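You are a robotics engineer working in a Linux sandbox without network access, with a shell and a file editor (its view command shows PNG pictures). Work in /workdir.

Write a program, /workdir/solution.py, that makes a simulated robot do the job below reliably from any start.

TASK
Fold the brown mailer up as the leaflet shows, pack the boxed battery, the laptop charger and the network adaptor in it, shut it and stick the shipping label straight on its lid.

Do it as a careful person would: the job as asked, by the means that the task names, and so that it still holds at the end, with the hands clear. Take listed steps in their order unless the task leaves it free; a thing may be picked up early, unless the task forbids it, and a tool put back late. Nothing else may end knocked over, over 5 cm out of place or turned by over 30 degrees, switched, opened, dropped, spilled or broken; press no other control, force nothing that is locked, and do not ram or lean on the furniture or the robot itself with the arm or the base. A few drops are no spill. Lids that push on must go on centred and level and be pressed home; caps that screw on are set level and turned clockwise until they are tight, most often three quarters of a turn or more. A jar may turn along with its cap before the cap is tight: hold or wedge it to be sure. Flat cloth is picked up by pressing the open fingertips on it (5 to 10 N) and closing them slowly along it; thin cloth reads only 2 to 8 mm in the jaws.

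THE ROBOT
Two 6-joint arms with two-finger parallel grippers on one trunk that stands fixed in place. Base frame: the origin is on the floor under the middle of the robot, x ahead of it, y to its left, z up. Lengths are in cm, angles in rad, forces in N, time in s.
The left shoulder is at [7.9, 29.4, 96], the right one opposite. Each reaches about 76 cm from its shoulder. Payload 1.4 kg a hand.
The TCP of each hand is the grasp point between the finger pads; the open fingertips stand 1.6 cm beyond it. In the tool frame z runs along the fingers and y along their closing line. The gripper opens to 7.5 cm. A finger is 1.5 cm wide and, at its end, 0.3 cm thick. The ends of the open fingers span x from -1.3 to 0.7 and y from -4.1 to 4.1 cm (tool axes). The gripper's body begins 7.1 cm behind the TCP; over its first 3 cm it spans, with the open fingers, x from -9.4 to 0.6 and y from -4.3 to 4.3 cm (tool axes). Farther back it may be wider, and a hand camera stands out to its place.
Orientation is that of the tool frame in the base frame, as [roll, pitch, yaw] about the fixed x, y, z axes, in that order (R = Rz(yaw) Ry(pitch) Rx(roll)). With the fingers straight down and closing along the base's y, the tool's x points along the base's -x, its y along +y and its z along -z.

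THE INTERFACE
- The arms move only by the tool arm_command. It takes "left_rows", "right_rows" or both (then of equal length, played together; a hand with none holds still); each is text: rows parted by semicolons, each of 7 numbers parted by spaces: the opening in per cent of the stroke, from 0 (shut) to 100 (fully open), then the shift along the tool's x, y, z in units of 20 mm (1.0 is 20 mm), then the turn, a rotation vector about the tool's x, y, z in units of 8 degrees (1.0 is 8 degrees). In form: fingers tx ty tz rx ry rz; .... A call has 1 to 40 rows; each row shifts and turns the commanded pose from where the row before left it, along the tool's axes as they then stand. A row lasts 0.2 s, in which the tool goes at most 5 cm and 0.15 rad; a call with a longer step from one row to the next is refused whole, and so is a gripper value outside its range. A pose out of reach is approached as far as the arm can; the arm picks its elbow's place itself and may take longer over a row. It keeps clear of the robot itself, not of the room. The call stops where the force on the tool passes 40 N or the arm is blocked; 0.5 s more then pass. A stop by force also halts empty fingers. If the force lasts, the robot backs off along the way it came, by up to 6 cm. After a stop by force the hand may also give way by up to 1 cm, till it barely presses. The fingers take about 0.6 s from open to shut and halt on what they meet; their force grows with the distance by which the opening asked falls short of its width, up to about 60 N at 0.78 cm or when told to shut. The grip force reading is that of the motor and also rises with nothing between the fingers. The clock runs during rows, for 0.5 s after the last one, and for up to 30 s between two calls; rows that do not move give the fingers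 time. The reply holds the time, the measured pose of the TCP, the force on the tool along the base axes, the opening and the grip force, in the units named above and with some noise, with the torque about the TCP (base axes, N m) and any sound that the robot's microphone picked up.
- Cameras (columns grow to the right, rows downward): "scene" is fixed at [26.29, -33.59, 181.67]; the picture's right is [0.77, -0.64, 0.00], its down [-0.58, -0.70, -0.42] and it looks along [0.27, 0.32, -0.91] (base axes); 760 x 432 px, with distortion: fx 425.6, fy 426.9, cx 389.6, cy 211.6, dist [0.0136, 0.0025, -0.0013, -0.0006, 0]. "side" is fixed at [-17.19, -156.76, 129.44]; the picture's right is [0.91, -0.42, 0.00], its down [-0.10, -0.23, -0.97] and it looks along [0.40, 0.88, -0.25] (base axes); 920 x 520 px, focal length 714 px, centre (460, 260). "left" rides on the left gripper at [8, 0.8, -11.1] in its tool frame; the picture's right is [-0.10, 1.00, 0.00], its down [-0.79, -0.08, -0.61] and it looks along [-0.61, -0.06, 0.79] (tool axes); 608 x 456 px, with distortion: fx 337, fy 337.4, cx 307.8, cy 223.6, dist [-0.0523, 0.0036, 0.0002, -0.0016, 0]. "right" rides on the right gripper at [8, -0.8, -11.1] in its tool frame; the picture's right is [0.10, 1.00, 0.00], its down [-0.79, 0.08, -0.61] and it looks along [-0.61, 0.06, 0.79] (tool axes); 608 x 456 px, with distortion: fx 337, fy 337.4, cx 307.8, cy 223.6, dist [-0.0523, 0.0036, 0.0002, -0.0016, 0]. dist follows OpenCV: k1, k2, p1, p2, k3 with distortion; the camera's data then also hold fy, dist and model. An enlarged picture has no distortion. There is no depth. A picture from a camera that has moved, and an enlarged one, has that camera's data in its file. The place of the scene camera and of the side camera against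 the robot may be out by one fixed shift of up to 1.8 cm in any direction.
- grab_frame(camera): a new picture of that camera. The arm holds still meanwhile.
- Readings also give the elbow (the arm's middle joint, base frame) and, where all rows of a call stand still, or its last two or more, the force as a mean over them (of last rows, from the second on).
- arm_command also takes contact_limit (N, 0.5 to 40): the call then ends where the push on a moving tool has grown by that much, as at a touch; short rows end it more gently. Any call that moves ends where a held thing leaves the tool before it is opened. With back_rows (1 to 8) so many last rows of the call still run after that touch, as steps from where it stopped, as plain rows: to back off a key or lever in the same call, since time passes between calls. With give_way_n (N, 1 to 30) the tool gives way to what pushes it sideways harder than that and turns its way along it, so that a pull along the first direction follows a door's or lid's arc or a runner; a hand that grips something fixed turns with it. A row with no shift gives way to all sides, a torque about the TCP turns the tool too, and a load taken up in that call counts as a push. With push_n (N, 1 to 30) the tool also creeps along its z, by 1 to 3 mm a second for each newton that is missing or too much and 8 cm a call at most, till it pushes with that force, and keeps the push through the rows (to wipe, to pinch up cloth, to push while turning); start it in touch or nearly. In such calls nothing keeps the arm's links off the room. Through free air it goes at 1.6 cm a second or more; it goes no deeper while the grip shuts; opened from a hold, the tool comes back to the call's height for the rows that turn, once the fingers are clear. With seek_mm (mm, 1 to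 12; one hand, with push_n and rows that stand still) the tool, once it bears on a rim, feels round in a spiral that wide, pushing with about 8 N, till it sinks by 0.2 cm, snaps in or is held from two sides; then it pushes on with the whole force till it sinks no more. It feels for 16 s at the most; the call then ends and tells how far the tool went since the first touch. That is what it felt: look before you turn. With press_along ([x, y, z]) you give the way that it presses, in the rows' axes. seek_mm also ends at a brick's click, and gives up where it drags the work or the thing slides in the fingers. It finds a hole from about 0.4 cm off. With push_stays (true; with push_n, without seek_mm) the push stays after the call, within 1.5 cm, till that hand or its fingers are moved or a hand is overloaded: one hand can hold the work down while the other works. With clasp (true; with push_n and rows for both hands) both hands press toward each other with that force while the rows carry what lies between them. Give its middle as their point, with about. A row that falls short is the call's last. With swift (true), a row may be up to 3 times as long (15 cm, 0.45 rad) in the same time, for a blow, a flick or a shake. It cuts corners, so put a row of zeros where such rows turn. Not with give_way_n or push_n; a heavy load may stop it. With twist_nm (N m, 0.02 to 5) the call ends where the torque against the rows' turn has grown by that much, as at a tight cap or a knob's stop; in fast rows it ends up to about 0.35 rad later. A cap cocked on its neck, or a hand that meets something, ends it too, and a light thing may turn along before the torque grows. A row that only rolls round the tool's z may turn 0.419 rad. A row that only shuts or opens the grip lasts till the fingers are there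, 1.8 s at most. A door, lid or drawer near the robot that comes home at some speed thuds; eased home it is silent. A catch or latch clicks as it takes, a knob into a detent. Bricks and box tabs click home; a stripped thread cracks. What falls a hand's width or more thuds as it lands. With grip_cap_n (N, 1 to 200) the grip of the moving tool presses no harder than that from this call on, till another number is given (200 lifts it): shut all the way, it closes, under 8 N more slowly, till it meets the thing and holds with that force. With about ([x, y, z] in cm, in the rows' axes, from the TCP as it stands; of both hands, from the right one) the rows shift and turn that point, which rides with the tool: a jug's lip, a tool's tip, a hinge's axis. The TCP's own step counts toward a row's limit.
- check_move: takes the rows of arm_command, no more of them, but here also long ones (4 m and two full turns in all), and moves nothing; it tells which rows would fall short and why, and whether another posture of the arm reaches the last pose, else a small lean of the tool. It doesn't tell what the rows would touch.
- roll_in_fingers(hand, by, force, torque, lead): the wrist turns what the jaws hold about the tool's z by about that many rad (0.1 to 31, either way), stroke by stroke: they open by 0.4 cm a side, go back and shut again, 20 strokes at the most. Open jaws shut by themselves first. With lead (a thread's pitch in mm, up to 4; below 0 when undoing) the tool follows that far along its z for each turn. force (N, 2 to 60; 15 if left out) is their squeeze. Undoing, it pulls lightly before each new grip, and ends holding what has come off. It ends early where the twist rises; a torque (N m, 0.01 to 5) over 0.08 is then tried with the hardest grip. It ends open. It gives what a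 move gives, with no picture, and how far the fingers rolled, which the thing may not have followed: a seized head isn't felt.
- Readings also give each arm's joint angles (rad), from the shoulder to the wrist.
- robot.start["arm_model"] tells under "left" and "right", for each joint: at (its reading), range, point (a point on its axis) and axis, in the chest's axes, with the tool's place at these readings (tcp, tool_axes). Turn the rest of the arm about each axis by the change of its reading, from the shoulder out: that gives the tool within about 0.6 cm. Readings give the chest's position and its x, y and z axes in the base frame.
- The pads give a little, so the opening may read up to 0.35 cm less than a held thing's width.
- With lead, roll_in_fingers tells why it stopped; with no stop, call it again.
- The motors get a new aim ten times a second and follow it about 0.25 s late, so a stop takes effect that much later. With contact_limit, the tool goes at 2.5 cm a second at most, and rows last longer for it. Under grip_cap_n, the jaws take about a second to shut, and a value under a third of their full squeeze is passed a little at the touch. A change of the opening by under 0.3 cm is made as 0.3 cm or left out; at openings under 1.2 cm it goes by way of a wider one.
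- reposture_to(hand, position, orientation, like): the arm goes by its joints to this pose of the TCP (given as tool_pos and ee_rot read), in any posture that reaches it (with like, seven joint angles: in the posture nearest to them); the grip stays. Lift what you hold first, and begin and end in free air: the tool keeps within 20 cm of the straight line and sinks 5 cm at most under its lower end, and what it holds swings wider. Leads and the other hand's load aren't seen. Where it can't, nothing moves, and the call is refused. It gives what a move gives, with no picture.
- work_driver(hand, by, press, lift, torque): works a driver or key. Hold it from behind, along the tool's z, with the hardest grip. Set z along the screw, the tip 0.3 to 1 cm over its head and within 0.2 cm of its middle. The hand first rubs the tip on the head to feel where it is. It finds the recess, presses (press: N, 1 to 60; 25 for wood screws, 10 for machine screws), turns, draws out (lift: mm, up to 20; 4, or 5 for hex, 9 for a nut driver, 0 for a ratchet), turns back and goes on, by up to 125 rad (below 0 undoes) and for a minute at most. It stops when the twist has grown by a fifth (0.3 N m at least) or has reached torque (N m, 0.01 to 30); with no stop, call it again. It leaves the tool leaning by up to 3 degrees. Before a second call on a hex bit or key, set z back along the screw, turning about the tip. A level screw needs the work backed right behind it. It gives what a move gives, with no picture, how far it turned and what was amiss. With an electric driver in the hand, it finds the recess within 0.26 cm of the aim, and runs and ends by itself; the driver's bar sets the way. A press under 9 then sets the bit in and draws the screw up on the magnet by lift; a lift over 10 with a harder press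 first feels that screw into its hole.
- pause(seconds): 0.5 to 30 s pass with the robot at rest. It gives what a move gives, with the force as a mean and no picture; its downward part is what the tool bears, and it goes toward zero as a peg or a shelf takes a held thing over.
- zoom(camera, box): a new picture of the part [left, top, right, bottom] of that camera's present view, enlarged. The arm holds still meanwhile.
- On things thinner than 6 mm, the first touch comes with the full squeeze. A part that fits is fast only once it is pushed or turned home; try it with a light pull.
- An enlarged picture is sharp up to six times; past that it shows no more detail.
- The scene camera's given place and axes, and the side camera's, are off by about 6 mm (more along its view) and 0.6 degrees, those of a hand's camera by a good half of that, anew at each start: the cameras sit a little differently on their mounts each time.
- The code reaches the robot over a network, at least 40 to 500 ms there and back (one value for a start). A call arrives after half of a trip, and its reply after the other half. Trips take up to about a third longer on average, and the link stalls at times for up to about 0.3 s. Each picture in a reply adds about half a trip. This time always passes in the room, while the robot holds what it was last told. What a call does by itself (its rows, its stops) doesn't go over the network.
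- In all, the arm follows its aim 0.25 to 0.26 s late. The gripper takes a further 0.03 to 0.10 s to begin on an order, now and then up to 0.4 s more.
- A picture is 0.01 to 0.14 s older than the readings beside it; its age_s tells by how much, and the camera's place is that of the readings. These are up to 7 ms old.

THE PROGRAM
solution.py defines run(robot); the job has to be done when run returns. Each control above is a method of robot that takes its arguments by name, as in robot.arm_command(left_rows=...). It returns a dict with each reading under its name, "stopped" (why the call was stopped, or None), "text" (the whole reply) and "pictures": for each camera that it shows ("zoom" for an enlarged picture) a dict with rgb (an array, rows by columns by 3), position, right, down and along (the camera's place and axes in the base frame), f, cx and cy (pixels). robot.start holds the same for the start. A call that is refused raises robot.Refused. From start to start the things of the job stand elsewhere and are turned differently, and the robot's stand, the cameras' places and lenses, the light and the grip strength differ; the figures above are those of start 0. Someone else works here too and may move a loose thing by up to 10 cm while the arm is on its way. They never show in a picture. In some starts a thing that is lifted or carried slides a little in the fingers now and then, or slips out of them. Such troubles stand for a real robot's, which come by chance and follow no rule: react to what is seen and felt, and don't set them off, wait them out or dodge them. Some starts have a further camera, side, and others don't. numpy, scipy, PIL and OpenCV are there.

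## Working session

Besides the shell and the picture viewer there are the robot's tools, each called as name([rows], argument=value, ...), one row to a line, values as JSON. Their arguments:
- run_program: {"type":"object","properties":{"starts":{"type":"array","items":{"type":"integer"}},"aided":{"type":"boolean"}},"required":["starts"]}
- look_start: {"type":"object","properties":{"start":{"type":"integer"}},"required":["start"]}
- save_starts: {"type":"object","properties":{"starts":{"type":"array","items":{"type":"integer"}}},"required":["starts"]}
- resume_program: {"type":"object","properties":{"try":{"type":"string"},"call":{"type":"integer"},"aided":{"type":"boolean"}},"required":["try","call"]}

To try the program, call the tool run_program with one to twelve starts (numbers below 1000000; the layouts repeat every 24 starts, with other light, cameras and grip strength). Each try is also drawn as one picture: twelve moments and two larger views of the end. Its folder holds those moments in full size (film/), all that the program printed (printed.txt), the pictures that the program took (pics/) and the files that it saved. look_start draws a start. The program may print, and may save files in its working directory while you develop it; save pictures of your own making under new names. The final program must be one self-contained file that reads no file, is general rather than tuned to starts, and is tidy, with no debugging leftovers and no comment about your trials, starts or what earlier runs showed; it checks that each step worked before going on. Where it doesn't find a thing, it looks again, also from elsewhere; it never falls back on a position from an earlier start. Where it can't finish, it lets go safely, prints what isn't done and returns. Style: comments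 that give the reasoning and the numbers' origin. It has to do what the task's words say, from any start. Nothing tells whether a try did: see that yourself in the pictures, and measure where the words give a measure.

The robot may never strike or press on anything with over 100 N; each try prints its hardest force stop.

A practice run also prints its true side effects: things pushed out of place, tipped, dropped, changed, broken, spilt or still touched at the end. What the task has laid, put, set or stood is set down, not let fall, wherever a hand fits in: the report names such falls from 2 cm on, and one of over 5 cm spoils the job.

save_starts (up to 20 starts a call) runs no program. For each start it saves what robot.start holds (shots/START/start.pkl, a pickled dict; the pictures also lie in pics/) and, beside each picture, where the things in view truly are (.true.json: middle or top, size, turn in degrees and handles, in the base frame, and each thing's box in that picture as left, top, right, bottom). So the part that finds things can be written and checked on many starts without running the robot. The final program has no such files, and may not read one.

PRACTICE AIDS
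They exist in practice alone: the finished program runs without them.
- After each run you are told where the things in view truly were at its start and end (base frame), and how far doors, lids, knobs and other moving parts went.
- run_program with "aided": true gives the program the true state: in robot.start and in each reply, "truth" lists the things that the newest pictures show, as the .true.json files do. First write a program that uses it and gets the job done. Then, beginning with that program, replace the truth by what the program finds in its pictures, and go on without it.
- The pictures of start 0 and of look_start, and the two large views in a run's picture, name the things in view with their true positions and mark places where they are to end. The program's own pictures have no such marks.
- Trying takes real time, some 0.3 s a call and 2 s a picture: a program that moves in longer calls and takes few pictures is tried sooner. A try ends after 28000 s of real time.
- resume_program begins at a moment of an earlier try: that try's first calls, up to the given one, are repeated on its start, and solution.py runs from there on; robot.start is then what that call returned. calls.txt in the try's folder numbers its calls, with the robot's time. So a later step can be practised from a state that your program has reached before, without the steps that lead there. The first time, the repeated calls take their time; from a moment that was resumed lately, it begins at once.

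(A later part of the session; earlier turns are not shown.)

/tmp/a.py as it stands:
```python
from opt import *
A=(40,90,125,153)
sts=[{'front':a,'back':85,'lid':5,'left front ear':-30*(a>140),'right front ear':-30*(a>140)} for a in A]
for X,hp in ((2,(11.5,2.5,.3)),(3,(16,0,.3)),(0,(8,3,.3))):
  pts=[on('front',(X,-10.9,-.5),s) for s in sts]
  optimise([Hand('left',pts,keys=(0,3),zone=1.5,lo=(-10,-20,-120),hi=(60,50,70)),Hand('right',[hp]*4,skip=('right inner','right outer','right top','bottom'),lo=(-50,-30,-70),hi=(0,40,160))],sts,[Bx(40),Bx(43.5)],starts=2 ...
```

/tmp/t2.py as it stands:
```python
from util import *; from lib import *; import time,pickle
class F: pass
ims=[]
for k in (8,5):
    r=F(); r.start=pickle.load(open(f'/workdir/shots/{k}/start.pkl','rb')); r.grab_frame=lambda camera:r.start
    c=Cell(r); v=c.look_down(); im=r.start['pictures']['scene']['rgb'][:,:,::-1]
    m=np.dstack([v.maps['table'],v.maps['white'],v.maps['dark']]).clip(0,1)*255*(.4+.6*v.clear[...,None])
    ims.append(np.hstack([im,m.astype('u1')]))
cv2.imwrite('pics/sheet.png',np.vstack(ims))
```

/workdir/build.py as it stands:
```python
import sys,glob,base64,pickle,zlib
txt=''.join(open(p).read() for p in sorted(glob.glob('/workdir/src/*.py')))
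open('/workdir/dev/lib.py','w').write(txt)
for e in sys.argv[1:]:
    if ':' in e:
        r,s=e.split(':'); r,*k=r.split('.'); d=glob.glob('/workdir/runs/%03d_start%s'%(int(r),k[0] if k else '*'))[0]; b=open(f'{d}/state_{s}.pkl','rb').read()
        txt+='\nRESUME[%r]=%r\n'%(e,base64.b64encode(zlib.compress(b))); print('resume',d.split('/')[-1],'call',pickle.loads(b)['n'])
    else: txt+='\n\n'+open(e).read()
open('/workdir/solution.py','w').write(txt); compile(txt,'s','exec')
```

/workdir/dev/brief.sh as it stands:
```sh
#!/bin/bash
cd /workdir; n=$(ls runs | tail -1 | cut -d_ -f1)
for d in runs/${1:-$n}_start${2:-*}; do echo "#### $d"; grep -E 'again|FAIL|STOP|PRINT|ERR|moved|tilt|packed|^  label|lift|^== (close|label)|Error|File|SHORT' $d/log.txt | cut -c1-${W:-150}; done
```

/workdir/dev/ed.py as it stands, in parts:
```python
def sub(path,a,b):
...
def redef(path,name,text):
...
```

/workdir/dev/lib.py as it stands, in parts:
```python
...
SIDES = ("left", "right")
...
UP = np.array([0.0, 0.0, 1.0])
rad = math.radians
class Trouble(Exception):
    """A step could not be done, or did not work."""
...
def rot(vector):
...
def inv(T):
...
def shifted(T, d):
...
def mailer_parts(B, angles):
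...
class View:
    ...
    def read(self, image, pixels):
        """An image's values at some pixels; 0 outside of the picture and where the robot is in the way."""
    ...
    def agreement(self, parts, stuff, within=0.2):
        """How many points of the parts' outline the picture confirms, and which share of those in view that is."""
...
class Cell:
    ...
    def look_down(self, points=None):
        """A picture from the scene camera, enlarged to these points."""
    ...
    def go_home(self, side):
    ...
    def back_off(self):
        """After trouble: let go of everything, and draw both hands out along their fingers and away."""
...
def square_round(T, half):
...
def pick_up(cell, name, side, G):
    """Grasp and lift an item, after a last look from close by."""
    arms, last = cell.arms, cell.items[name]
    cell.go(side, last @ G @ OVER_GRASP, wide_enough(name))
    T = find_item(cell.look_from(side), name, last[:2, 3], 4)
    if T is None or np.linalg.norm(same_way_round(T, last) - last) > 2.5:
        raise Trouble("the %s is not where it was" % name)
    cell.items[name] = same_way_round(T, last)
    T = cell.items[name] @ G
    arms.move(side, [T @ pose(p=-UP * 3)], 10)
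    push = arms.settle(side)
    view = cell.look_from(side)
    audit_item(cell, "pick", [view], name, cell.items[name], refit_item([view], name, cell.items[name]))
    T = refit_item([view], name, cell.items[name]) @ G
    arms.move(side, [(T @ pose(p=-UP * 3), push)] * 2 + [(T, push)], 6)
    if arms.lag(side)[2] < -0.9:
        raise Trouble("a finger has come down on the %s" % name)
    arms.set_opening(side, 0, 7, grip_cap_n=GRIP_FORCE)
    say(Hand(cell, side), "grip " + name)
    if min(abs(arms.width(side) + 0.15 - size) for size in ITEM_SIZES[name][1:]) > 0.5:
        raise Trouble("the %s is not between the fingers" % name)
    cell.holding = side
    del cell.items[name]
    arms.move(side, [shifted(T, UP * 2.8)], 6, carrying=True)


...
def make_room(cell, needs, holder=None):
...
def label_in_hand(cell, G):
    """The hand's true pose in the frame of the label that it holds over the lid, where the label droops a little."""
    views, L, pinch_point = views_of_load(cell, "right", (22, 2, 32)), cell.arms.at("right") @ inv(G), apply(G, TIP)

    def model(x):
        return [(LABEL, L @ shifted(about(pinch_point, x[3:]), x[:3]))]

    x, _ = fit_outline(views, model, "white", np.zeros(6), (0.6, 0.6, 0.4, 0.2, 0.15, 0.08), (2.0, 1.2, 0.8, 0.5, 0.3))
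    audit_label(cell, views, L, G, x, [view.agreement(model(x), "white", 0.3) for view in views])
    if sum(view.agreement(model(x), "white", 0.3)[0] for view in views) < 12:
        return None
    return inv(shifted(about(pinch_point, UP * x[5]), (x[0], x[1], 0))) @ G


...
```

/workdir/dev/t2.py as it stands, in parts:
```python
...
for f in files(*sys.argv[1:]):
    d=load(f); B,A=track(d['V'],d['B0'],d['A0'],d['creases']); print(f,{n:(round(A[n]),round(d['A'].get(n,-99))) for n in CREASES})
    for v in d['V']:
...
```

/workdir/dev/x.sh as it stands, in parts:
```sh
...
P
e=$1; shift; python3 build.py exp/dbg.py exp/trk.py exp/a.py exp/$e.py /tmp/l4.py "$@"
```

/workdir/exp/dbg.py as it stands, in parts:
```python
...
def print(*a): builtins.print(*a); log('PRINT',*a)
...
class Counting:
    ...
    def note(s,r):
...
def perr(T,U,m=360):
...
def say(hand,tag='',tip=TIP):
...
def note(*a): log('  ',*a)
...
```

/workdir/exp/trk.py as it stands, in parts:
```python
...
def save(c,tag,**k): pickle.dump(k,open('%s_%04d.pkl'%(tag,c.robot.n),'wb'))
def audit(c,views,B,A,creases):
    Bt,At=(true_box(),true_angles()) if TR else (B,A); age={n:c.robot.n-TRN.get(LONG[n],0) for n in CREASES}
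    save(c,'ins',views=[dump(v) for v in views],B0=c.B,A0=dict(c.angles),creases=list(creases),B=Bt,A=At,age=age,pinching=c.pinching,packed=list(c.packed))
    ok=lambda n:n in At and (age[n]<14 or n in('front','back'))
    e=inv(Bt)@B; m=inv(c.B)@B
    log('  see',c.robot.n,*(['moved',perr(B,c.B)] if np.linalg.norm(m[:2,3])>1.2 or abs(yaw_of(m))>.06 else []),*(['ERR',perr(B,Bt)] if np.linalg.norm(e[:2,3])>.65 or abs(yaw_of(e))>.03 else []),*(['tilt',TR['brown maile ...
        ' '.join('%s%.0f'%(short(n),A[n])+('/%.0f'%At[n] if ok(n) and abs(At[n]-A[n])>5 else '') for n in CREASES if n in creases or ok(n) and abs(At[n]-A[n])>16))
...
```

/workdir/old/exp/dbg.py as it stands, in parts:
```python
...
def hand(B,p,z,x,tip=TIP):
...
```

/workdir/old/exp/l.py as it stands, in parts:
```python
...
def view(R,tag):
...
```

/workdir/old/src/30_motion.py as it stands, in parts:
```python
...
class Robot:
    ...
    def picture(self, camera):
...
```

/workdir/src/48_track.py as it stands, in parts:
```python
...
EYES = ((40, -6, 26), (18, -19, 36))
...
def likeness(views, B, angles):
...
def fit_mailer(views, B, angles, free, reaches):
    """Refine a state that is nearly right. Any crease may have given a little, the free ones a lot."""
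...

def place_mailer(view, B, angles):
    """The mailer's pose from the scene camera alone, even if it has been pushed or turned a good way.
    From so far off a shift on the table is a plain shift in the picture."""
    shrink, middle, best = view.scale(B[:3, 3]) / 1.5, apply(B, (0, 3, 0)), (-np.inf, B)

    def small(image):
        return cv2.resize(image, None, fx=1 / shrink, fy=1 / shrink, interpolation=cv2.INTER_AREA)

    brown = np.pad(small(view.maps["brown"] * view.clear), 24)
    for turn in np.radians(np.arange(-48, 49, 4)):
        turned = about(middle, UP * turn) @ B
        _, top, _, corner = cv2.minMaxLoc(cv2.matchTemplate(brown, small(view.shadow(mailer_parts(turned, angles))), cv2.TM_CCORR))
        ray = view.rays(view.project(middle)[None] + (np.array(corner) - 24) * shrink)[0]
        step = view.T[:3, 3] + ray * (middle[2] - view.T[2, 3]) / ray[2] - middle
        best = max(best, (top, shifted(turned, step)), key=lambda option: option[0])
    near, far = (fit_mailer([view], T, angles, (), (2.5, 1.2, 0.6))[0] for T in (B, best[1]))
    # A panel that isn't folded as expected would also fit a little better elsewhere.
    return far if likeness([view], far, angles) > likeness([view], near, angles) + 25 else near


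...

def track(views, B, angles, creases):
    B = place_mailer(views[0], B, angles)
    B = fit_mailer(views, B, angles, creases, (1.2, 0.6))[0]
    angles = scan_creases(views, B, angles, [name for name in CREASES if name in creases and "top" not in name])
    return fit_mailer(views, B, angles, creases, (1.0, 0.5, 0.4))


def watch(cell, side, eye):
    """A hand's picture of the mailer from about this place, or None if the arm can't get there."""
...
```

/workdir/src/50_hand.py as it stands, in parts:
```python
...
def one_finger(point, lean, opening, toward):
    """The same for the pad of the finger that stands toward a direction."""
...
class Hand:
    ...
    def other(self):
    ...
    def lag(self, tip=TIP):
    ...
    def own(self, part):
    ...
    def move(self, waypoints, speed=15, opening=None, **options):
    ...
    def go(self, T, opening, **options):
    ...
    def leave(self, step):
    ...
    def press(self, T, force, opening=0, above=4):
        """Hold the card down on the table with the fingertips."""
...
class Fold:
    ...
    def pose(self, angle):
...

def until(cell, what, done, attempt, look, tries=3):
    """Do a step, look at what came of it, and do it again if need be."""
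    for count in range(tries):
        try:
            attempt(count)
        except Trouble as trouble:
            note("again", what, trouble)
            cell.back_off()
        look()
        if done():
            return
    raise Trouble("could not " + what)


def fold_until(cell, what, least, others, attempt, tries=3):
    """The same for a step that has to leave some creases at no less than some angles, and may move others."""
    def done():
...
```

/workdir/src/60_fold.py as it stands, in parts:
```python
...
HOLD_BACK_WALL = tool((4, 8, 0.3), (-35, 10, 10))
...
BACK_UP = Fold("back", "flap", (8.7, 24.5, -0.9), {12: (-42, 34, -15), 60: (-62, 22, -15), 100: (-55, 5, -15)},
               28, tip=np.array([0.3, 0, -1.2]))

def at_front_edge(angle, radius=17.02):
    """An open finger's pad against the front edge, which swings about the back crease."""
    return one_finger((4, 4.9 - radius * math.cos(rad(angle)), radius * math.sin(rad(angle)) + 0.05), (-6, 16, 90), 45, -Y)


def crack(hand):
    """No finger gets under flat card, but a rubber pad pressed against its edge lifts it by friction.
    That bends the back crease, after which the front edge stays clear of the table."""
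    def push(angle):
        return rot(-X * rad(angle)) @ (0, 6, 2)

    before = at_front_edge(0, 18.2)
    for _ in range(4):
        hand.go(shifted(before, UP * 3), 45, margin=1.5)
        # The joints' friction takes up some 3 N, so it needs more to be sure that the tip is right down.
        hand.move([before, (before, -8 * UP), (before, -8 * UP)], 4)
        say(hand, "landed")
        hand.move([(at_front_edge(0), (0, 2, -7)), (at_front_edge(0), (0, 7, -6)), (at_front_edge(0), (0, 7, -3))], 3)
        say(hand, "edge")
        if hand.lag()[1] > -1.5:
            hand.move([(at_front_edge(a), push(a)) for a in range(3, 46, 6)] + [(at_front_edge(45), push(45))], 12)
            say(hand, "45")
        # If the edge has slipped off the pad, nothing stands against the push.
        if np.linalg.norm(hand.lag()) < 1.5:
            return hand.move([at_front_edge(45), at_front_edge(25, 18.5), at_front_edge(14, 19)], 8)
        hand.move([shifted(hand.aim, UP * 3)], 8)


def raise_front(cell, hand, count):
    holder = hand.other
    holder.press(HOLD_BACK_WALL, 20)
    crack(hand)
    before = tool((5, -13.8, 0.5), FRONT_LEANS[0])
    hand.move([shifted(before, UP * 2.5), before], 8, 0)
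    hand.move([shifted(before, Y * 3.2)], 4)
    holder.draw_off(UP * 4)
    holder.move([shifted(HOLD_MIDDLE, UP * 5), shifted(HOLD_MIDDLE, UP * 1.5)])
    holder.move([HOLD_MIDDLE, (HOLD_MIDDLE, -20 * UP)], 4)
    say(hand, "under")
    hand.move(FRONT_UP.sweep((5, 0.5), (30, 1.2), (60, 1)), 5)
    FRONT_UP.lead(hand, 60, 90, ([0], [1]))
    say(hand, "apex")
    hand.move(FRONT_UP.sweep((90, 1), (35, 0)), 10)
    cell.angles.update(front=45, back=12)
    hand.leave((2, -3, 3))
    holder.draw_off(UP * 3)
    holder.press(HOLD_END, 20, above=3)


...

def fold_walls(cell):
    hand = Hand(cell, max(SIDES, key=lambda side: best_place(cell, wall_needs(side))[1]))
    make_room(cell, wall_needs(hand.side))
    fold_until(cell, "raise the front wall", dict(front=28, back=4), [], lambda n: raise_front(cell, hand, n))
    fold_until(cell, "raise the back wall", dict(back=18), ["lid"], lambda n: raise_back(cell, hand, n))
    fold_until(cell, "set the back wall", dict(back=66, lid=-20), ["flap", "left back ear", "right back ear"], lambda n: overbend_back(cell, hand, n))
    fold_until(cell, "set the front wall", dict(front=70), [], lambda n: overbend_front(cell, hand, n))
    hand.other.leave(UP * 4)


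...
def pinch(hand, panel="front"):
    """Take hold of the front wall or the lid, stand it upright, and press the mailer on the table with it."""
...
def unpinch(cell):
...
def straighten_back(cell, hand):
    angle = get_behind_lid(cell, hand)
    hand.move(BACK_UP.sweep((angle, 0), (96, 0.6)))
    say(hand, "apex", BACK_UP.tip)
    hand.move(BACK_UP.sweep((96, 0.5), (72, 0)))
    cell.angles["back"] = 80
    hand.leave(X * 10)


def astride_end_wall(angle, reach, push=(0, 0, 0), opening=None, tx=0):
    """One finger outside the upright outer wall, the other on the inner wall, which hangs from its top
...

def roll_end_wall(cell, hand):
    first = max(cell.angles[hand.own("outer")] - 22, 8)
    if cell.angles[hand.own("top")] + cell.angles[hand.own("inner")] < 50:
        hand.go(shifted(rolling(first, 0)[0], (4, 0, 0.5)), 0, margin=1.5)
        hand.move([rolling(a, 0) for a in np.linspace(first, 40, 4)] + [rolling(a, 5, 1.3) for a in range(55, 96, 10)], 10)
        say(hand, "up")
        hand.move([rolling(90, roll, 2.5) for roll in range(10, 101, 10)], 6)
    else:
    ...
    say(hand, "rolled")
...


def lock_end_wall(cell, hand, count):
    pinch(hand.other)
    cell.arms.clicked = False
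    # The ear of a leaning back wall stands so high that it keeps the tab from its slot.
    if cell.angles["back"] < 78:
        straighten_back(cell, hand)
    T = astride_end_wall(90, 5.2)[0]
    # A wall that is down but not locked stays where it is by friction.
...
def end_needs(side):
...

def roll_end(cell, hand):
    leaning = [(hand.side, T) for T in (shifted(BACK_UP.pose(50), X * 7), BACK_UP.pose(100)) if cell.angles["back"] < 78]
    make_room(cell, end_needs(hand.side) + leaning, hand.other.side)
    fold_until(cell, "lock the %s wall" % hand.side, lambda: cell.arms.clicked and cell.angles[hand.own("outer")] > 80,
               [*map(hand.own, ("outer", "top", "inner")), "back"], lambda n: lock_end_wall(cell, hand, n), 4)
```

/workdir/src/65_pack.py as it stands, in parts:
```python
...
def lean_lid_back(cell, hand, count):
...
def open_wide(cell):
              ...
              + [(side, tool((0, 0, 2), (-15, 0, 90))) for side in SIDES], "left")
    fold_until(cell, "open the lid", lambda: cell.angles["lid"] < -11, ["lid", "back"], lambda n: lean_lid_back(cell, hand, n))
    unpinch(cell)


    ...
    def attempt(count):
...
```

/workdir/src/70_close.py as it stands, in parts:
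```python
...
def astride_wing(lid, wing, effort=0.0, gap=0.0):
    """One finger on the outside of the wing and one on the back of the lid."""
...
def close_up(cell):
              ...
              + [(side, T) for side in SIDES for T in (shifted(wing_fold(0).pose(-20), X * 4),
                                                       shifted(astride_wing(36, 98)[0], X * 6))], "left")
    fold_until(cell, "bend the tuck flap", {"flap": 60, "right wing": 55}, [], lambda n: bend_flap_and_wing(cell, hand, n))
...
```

```bash
cd /workdir/dev; cat > /tmp/e.py <<'E'
from ed import *
F='src/60_fold.py'
redef(F,'at_front_edge','''
def at_front_edge(angle, radius=17.02):
    """An open finger's pad against the front edge, which swings about the back crease."""
    point = (4, 4.9 - radius * math.cos(rad(angle)), radius * math.sin(rad(angle)) + 0.05)
    return one_finger(point, (-6, 13 - 0.3 * angle, 92), 45, -Y)
''')
redef(F,'crack','''
def crack(hand):
    """No finger gets under flat card, but a rubber pad pressed against its edge lifts it by friction.
    That bends the back crease, after which the front edge stays clear of the table."""
    def rising(angle, force):
        force = np.interp(angle, (3, 12, 30, 45), (6, force, force, min(force, 9)))
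        return at_front_edge(angle), rot(-X * rad(angle)) @ (0, force, 2)

    before = at_front_edge(0, 18.2)
    # A stiff crease needs more friction, but too hard a push would buckle a soft blank.
    for force in (7, 11, 12, 11, 12):
        hand.go(shifted(before, UP * 3), 45, margin=1.5)
        # The joints' friction takes up some 3 N, so it needs more to be sure that the tip is right down.
        hand.move([before, (before, -8 * UP), (before, -8 * UP)], 4)
        hand.move([(at_front_edge(0), (0, 2, -7)), (at_front_edge(0), (0, 7, -6)), (at_front_edge(0), (0, 7, -3))], 3)
        say(hand, "edge")
        # Once the edge has slipped off the pad, nothing stands against the push and the hand runs ahead.
        for angles in ((3, 9, 15, 21), (27, 33, 39, 45, 45)):
            if np.linalg.norm(hand.lag()) < 1.8:
                hand.move([rising(angle, force) for angle in angles], 12)
                say(hand, "a%d" % angles[-1])
        if np.linalg.norm(hand.lag()) < 1.8:
            return hand.move([at_front_edge(45), at_front_edge(25, 18.5), at_front_edge(14, 19)], 8)
        note("slip")
        hand.move([shifted(hand.aim, UP * 3)], 8)
    raise Trouble("the front edge slips off the finger")
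''')
sub(F,'''    holder.press(HOLD_BACK_WALL, 20)
''','''    holder.press(HOLD_BACK_WALL, 20)
    holder.move([(HOLD_BACK_WALL, (0, -4, -21))])
''')
sub(F,'''



def fold_walls(cell):''','''def fold_walls(cell):''')
sub(F,'''    pinch(hand.other)
    cell.arms.clicked = False
    # The ear of a leaning back wall stands so high that it keeps the tab from its slot.
    if cell.angles["back"] < 78:
        straighten_back(cell, hand)
''','''    # The ear of a leaning back wall stands so high that it keeps the tab from its slot, and lifting the mailer
    # has let that wall sag. Once one end is locked, it holds the front wall and mostly the back wall too.
    first = cell.angles[hand.other.own("outer")] < 80
    pinch(hand.other, "front" if first or cell.angles["back"] > 84 else "lid")
    if first and (count == 0 or cell.angles["back"] < 83):
        straighten_back(cell, hand)
    cell.arms.clicked = False
''')
sub(F,'''    cell.angles["back"] = 80
    hand.leave(X * 10)


def astride''','''    cell.angles["back"] = 84
    hand.leave(X * 10)


def astride''')
redef(F,'roll_end','''
def roll_end(cell, hand):
    def look():
        # A click vouches for the inner wall, which is hard to see.
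        inspect(cell, ["back", *map(hand.own, ("outer",) if cell.arms.clicked else ("outer", "top", "inner"))])

    leaning = [(hand.side, T) for T in (shifted(BACK_UP.pose(60), X * 7), BACK_UP.pose(96)) if cell.angles["back"] < 85]
    make_room(cell, end_needs(hand.side) + leaning, hand.other.side)
    until(cell, "lock the %s wall" % hand.side, lambda: cell.arms.clicked and cell.angles[hand.own("outer")] > 80,
          lambda n: lock_end_wall(cell, hand, n), look, 6)
''')
H='src/50_hand.py'
redef(H,'until','''
def until(cell, what, done, attempt, look, tries=3):
    """Do a step, look at what came of it, and do it again if need be."""
    for count in range(tries):
        try:
            if count and cell.needs:
                make_room(cell, cell.needs)
            attempt(count)
        except Trouble as trouble:
            note("again", what, trouble)
            cell.back_off()
        look()
        if done():
            return
    raise Trouble("could not " + what)
''')
redef(H,'fold_until','''
def fold_until(cell, what, least, others, attempt):
    """The same for a step that has to leave some creases at no less than some angles, and may move others."""
    until(cell, what, lambda: all(cell.angles[name] >= angle for name, angle in least.items()), attempt,
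          lambda: inspect(cell, [*least, *others]), 4)
''')
P='src/65_pack.py'
sub(P,'''    fold_until(cell, "open the lid", lambda: cell.angles["lid"] < -11, ["lid", "back"], lambda n: lean_lid_back(cell, hand, n))
    unpinch(cell)
''','''    until(cell, "open the lid", lambda: cell.angles["back"] + cell.angles["lid"] < 79,
          lambda n: lean_lid_back(cell, hand, n), lambda: inspect(cell, ["back", "lid"]))
    unpinch(cell)
    cell.needs = []
''')
C='src/70_close.py'
sub(C,'''shifted(astride_wing(36, 98)[0], X * 6))], "left")''','''shifted(astride_wing(36, 98)[0], X * 6),
                                                       shifted(astride_wing(-5, 80)[0], (8, 0, 2.4)))], "left")''')
T='src/48_track.py'
sub(T,'''def place_mailer(view, B, angles):
    """The mailer's pose from the scene camera alone, even if it has been pushed or turned a good way.
    From so far off a shift on the table is a plain shift in the picture."""
''','''def seek_mailer(view, B, angles):
    """The mailer's rough pose from the scene camera, even if it has been pushed or turned a good way.
    From so far off a shift on the table is a plain shift in the picture."""
''')
sub(T,'''    near, far = (fit_mailer([view], T, angles, (), (2.5, 1.2, 0.6))[0] for T in (B, best[1]))
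    # A panel that isn't folded as expected would also fit a little better elsewhere.
    return far if likeness([view], far, angles) > likeness([view], near, angles) + 25 else near
''','''    return best[1]


def place_mailer(views, B, angles, held):
    """The mailer's pose; the first picture is the scene camera's. Only a loose mailer can have gone far."""
    near = fit_mailer(views, B, angles, (), (2.5, 1.2, 0.6))[0]
    if held:
        return near
    far = fit_mailer(views, seek_mailer(views[0], B, angles), angles, (), (2.5, 1.2, 0.6))[0]
    # A panel that isn't folded as expected would also fit a little better elsewhere.
    return far if likeness(views, far, angles) > likeness(views, near, angles) + 25 * len(views) else near
''')
sub(T,'''def track(views, B, angles, creases):
    B = place_mailer(views[0], B, angles)
    B = fit_mailer''','''def track(views, B, angles, creases, held):
    B = place_mailer(views, B, angles, held)
    B = fit_mailer''')
redef(T,'inspect','''
def inspect(cell, creases, again=True):
    """Bring the mailer's place up to date, and the angles of some creases."""
    free = [side for side in SIDES if not cell.arms.push[side].any() and side not in (cell.pinching, cell.holding)]
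    held, expected = len(free) < 2, cell.B
    try:
        for side in free:
            cell.go_home(side)
        views = [cell.look_down(square_round(cell.B @ pose(p=(0, 5, 4)), 29))]
        # The hands go round the mailer where it truly is.
        cell.B = place_mailer(views, expected, cell.angles, held)
        for side in free if creases else ():
            views += [watch(cell, side, eye) for eye in EYES[:3 - len(free)]]
            cell.go_home(side)
        views = [view for view in views if view is not None]
        B, angles = track(views, expected, cell.angles, creases, held)
        cell.B = expected
        audit(cell, views, B, angles, creases, held)
        if sum(view.agreement(mailer_parts(B, angles), "brown", 0.5)[0] for view in views) < 25:
            raise Trouble("the mailer does not look as it should")
        cell.B, cell.angles = B, angles
    except Trouble as trouble:
        if not again:
            raise
        # With both hands off it, the mailer is seen better and from more sides.
        note("again look", trouble)
        cell.back_off()
        inspect(cell, creases or ["back", "lid"], False)
''')
sub('exp/trk.py','def audit(c,views,B,A,creases):','def audit(c,views,B,A,creases,held):')
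sub('exp/trk.py','pinching=c.pinching,','pinching=c.pinching,held=held,')
sub('dev/t2.py',"d['creases']);","d['creases'],d.get('held',d['pinching'] is not None));")
sub('dev/trk_eval.py',"A0,cr);","A0,cr,d.get('held',d['pinching'] is not None));")
E
PYTHONPATH=. python3 /tmp/e.py; cd ..; grep -n "place_mailer\|fold_until(" src/*.py | grep -v "^src/48"| cut -c1-140; python3 build.py exp/dbg.py exp/trk.py exp/a.py; time dev/py dev/trk_eval.py '122_start[05]/ins_*' '121_*/ins_*'
```

```text
src/50_hand.py:156:def fold_until(cell, what, least, others, attempt):
src/60_fold.py:148:    fold_until(cell, "raise the front wall", dict(front=28, back=4), [], lambda n: raise_front(cell, hand, n))
src/60_fold.py:149:    fold_until(cell, "raise the back wall", dict(back=18), ["lid"], lambda n: raise_back(cell, hand, n))
src/60_fold.py:150:    fold_until(cell, "set the back wall", dict(back=66, lid=-20), ["flap", "left back ear", "right back ear"], lambda n: 
src/60_fold.py:151:    fold_until(cell, "set the front wall", dict(front=70), [], lambda n: overbend_front(cell, hand, n))
src/60_fold.py:222:        fold_until(cell, "fold in the %s %s ear" % (hand.side, wall), {hand.own(wall + " ear"): 60}, [],
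src/60_fold.py:349:    fold_until(cell, "raise the %s wall" % hand.side, {hand.own("outer"): 18}, ["back"], lambda n: raise_end_wall(cell, h
src/70_close.py:149:    fold_until(cell, "bend the tuck flap", {"flap": 60, "right wing": 55}, [], lambda n: bend_flap_and_wing(cell, hand, 
src/70_close.py:150:    fold_until(cell, "bend the left wing", {"left wing": 55}, ["lid"], lambda n: bend_second_wing(cell, hand.other, n))
122.0_0161 3 [ 0.  -0.2 -0.2] *rbe -19/-12(-1) | ag 159 0.69 | 5.7s
122.0_0329 3 [-0.2 -0.  -0.8] *rfe 85/93(85) | ag 165 0.73 | 0.6s
122.0_0413 3 [ 0.   0.1 -0.9] lbe 90/80(90) *lt 59/42(90) *li 55/67(90) | ag 204 0.88 | 2.0s
122.0_0479 3 [-0.4  0.3 -1.4] *rt 90/81(90) *ri 90/99(90) | ag 105 0.69 | 1.8s
122.0_0495 3 [-0.4  0.1 -0.5] rt 90/81(90) | ag 136 0.86 | 1.8s
122.0_0510 3 [-0.4  0.  -0.8] rt 90/81(90) | ag 138 0.86 | 1.8s
122.0_0525 3 [-0.4  0.  -0.6] rt 90/81(90) | ag 131 0.81 | 1.8s
122.5_0484 3 [ 0.2  0.3 -0.4] *lt 55/44(90) | ag 161 0.77 | 1.9s
122.5_0511 3 [ 0.2  0.3 -0.6] *lo 52/59(90) *lt 56/44(90) *li 59/67(90) | ag 164 0.78 | 1.9s
122.5_0538 3 [ 0.3  0.3 -0.3] *lt 90/72(90) *li 90/107(90) | ag 139 0.72 | 1.8s
122.5_0789 3 [-0.5  0.3 -1.1] *rw 90/73(70) | ag 132 0.94 | 0.8s
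122.5_0802 3 [-0.2  0.3 -0.1] rw 90/73(90) | ag 154 0.94 | 1.9s
122.5_0821 3 [0.3 0.3 0.6] rw 90/73(90) | ag 58 0.62 | 0.8s
122.5_0834 3 [-0.3  0.3 -0.1] fl 85/74(85) rw 90/73(90) | ag 132 0.86 | 0.7s
68 rms [0.28 0.26 0.57] mean [-0.17  0.16 -0.36]
front -0.7±2.0 back 1.1±2.6 lid -1.5±3.1 flap 1.2±3.3 ear 0.5±6.1 outer 0.1±1.7 top 10.4±15.0 inner -6.8±10.6 wing 0.8±7.5
real	0m43.041s
user	1m22.576s
sys	0m0.570s
```

```bash
cd /workdir/dev; cat > /tmp/e.py <<'E'
from ed import *
sub('src/48_track.py','''        cell.B = expected
        audit(cell, views, B, angles, creases, held)''','''        audit(cell, views, B, angles, creases, held, expected)''')
sub('exp/trk.py','def audit(c,views,B,A,creases,held):','def audit(c,views,B,A,creases,held,B0):')
sub('exp/trk.py','B0=c.B,A0','B0=B0,A0')
sub('exp/trk.py',"m=inv(c.B)@B","m=inv(B0)@B")
sub('exp/trk.py',"['moved',perr(B,c.B)]","['moved',perr(B,B0)]")
E
PYTHONPATH=. python3 /tmp/e.py; cd ..; cat > build.py <<'E'
import sys,glob,base64,pickle,zlib,ast,re
txt=''.join(open(p).read() for p in sorted(glob.glob('/workdir/src/*.py')))
open('/workdir/dev/lib.py','w').write(txt)
DEBUG={'say','note','audit','audit_item','audit_label'}
def strip(txt):
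    def dbg(n):
        if isinstance(n,ast.Expr):
            v=n.value.elt if isinstance(n.value,ast.ListComp) else n.value
            return isinstance(v,ast.Call) and isinstance(v.func,ast.Name) and v.func.id in DEBUG
        return isinstance(n,ast.If) and not n.orelse and all(map(dbg,n.body))
    lines=txt.split('\n'); drop=set()
    for n in ast.walk(ast.parse(txt)):
        if dbg(n): drop|=set(range(n.lineno-1,n.end_lineno))
    lines=[l for i,l in enumerate(lines) if i not in drop]
    for n in ast.walk(ast.parse('\n'.join(lines))):
        if isinstance(n,ast.ExceptHandler) and n.name and not any(isinstance(m,ast.Name) and m.id==n.name for m in ast.walk(n)):
            lines[n.lineno-1]=lines[n.lineno-1].replace(' as '+n.name,'')
    return '\n'.join(lines)
if len(sys.argv)==1: txt=strip(txt)
for e in sys.argv[1:]:
    if ':' in e:
        r,s=e.split(':'); r,*k=r.split('.'); d=glob.glob('/workdir/runs/%03d_start%s'%(int(r),k[0] if k else '*'))[0]; b=open(f'{d}/state_{s}.pkl','rb').read()
        txt+='\nRESUME[%r]=%r\n'%(e,base64.b64encode(zlib.compress(b))); print('resume',d.split('/')[-1],'call',pickle.loads(b)['n'])
    else: txt+='\n\n'+open(e).read()
open('/workdir/solution.py','w').write(txt); compile(txt,'s','exec')
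E
cat > dev/names.py <<'E'
"""undefined and unused names in solution.py"""
import ast,builtins,symtable,collections
src=open('/workdir/solution.py').read(); top=symtable.symtable(src,'s','exec'); defined={s.get_name() for s in top.get_symbols() if s.is_assigned() or s.is_imported() or s.is_namespace()}
tree=ast.parse(src); loads=collections.Counter(n.id for n in ast.walk(tree) if isinstance(n,ast.Name) and isinstance(n.ctx,ast.Load)); attrs={n.attr for n in ast.walk(tree) if isinstance(n,ast.Attribute) and isinstance(n.ctx,ast.Load)}
def walk(t):
    for s in t.get_symbols():
        if s.is_global() and s.is_referenced() and s.get_name() not in defined and not hasattr(builtins,s.get_name()): print('undefined',s.get_name(),'in',t.get_name())
    for c in t.get_children(): walk(c)
walk(top); print('unused',[n for n in defined if not loads[n] and n!='run'])
for f in ast.walk(tree):
    if isinstance(f,ast.ClassDef): print(*['unused method '+m.name for m in f.body if isinstance(m,ast.FunctionDef) and m.name not in attrs and not m.name.startswith('__')],end='')
    if isinstance(f,ast.FunctionDef):
        used={n.id for n in ast.walk(f) if isinstance(n,ast.Name) and isinstance(n.ctx,ast.Load)}
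        bad={n.id for n in ast.walk(f) if isinstance(n,ast.Name) and isinstance(n.ctx,ast.Store)}|{a.arg for a in f.args.args}
        if bad-used-{'_','self'}: print(f.name,bad-used-{'_','self'})
print('long lines',sum(len(l)>130 for l in src.split('\n')),'lines',src.count('\n'))
E
python3 build.py; python3 dev/names.py; python3 build.py exp/dbg.py exp/trk.py exp/a.py; sed -i 's/again|FAIL/slip|again|FAIL/; s/|SHORT//' dev/brief.sh
```

```text
unused ['joints_of']
grasps {'name'}
make_room {'worth'}
raise_front {'count'}
raise_back {'count'}
overbend_back {'count'}
overbend_front {'count'}
bend_flap_and_wing {'count'}
bend_second_wing {'count'}
attempt {'count'}
long lines 4 lines 2533
```

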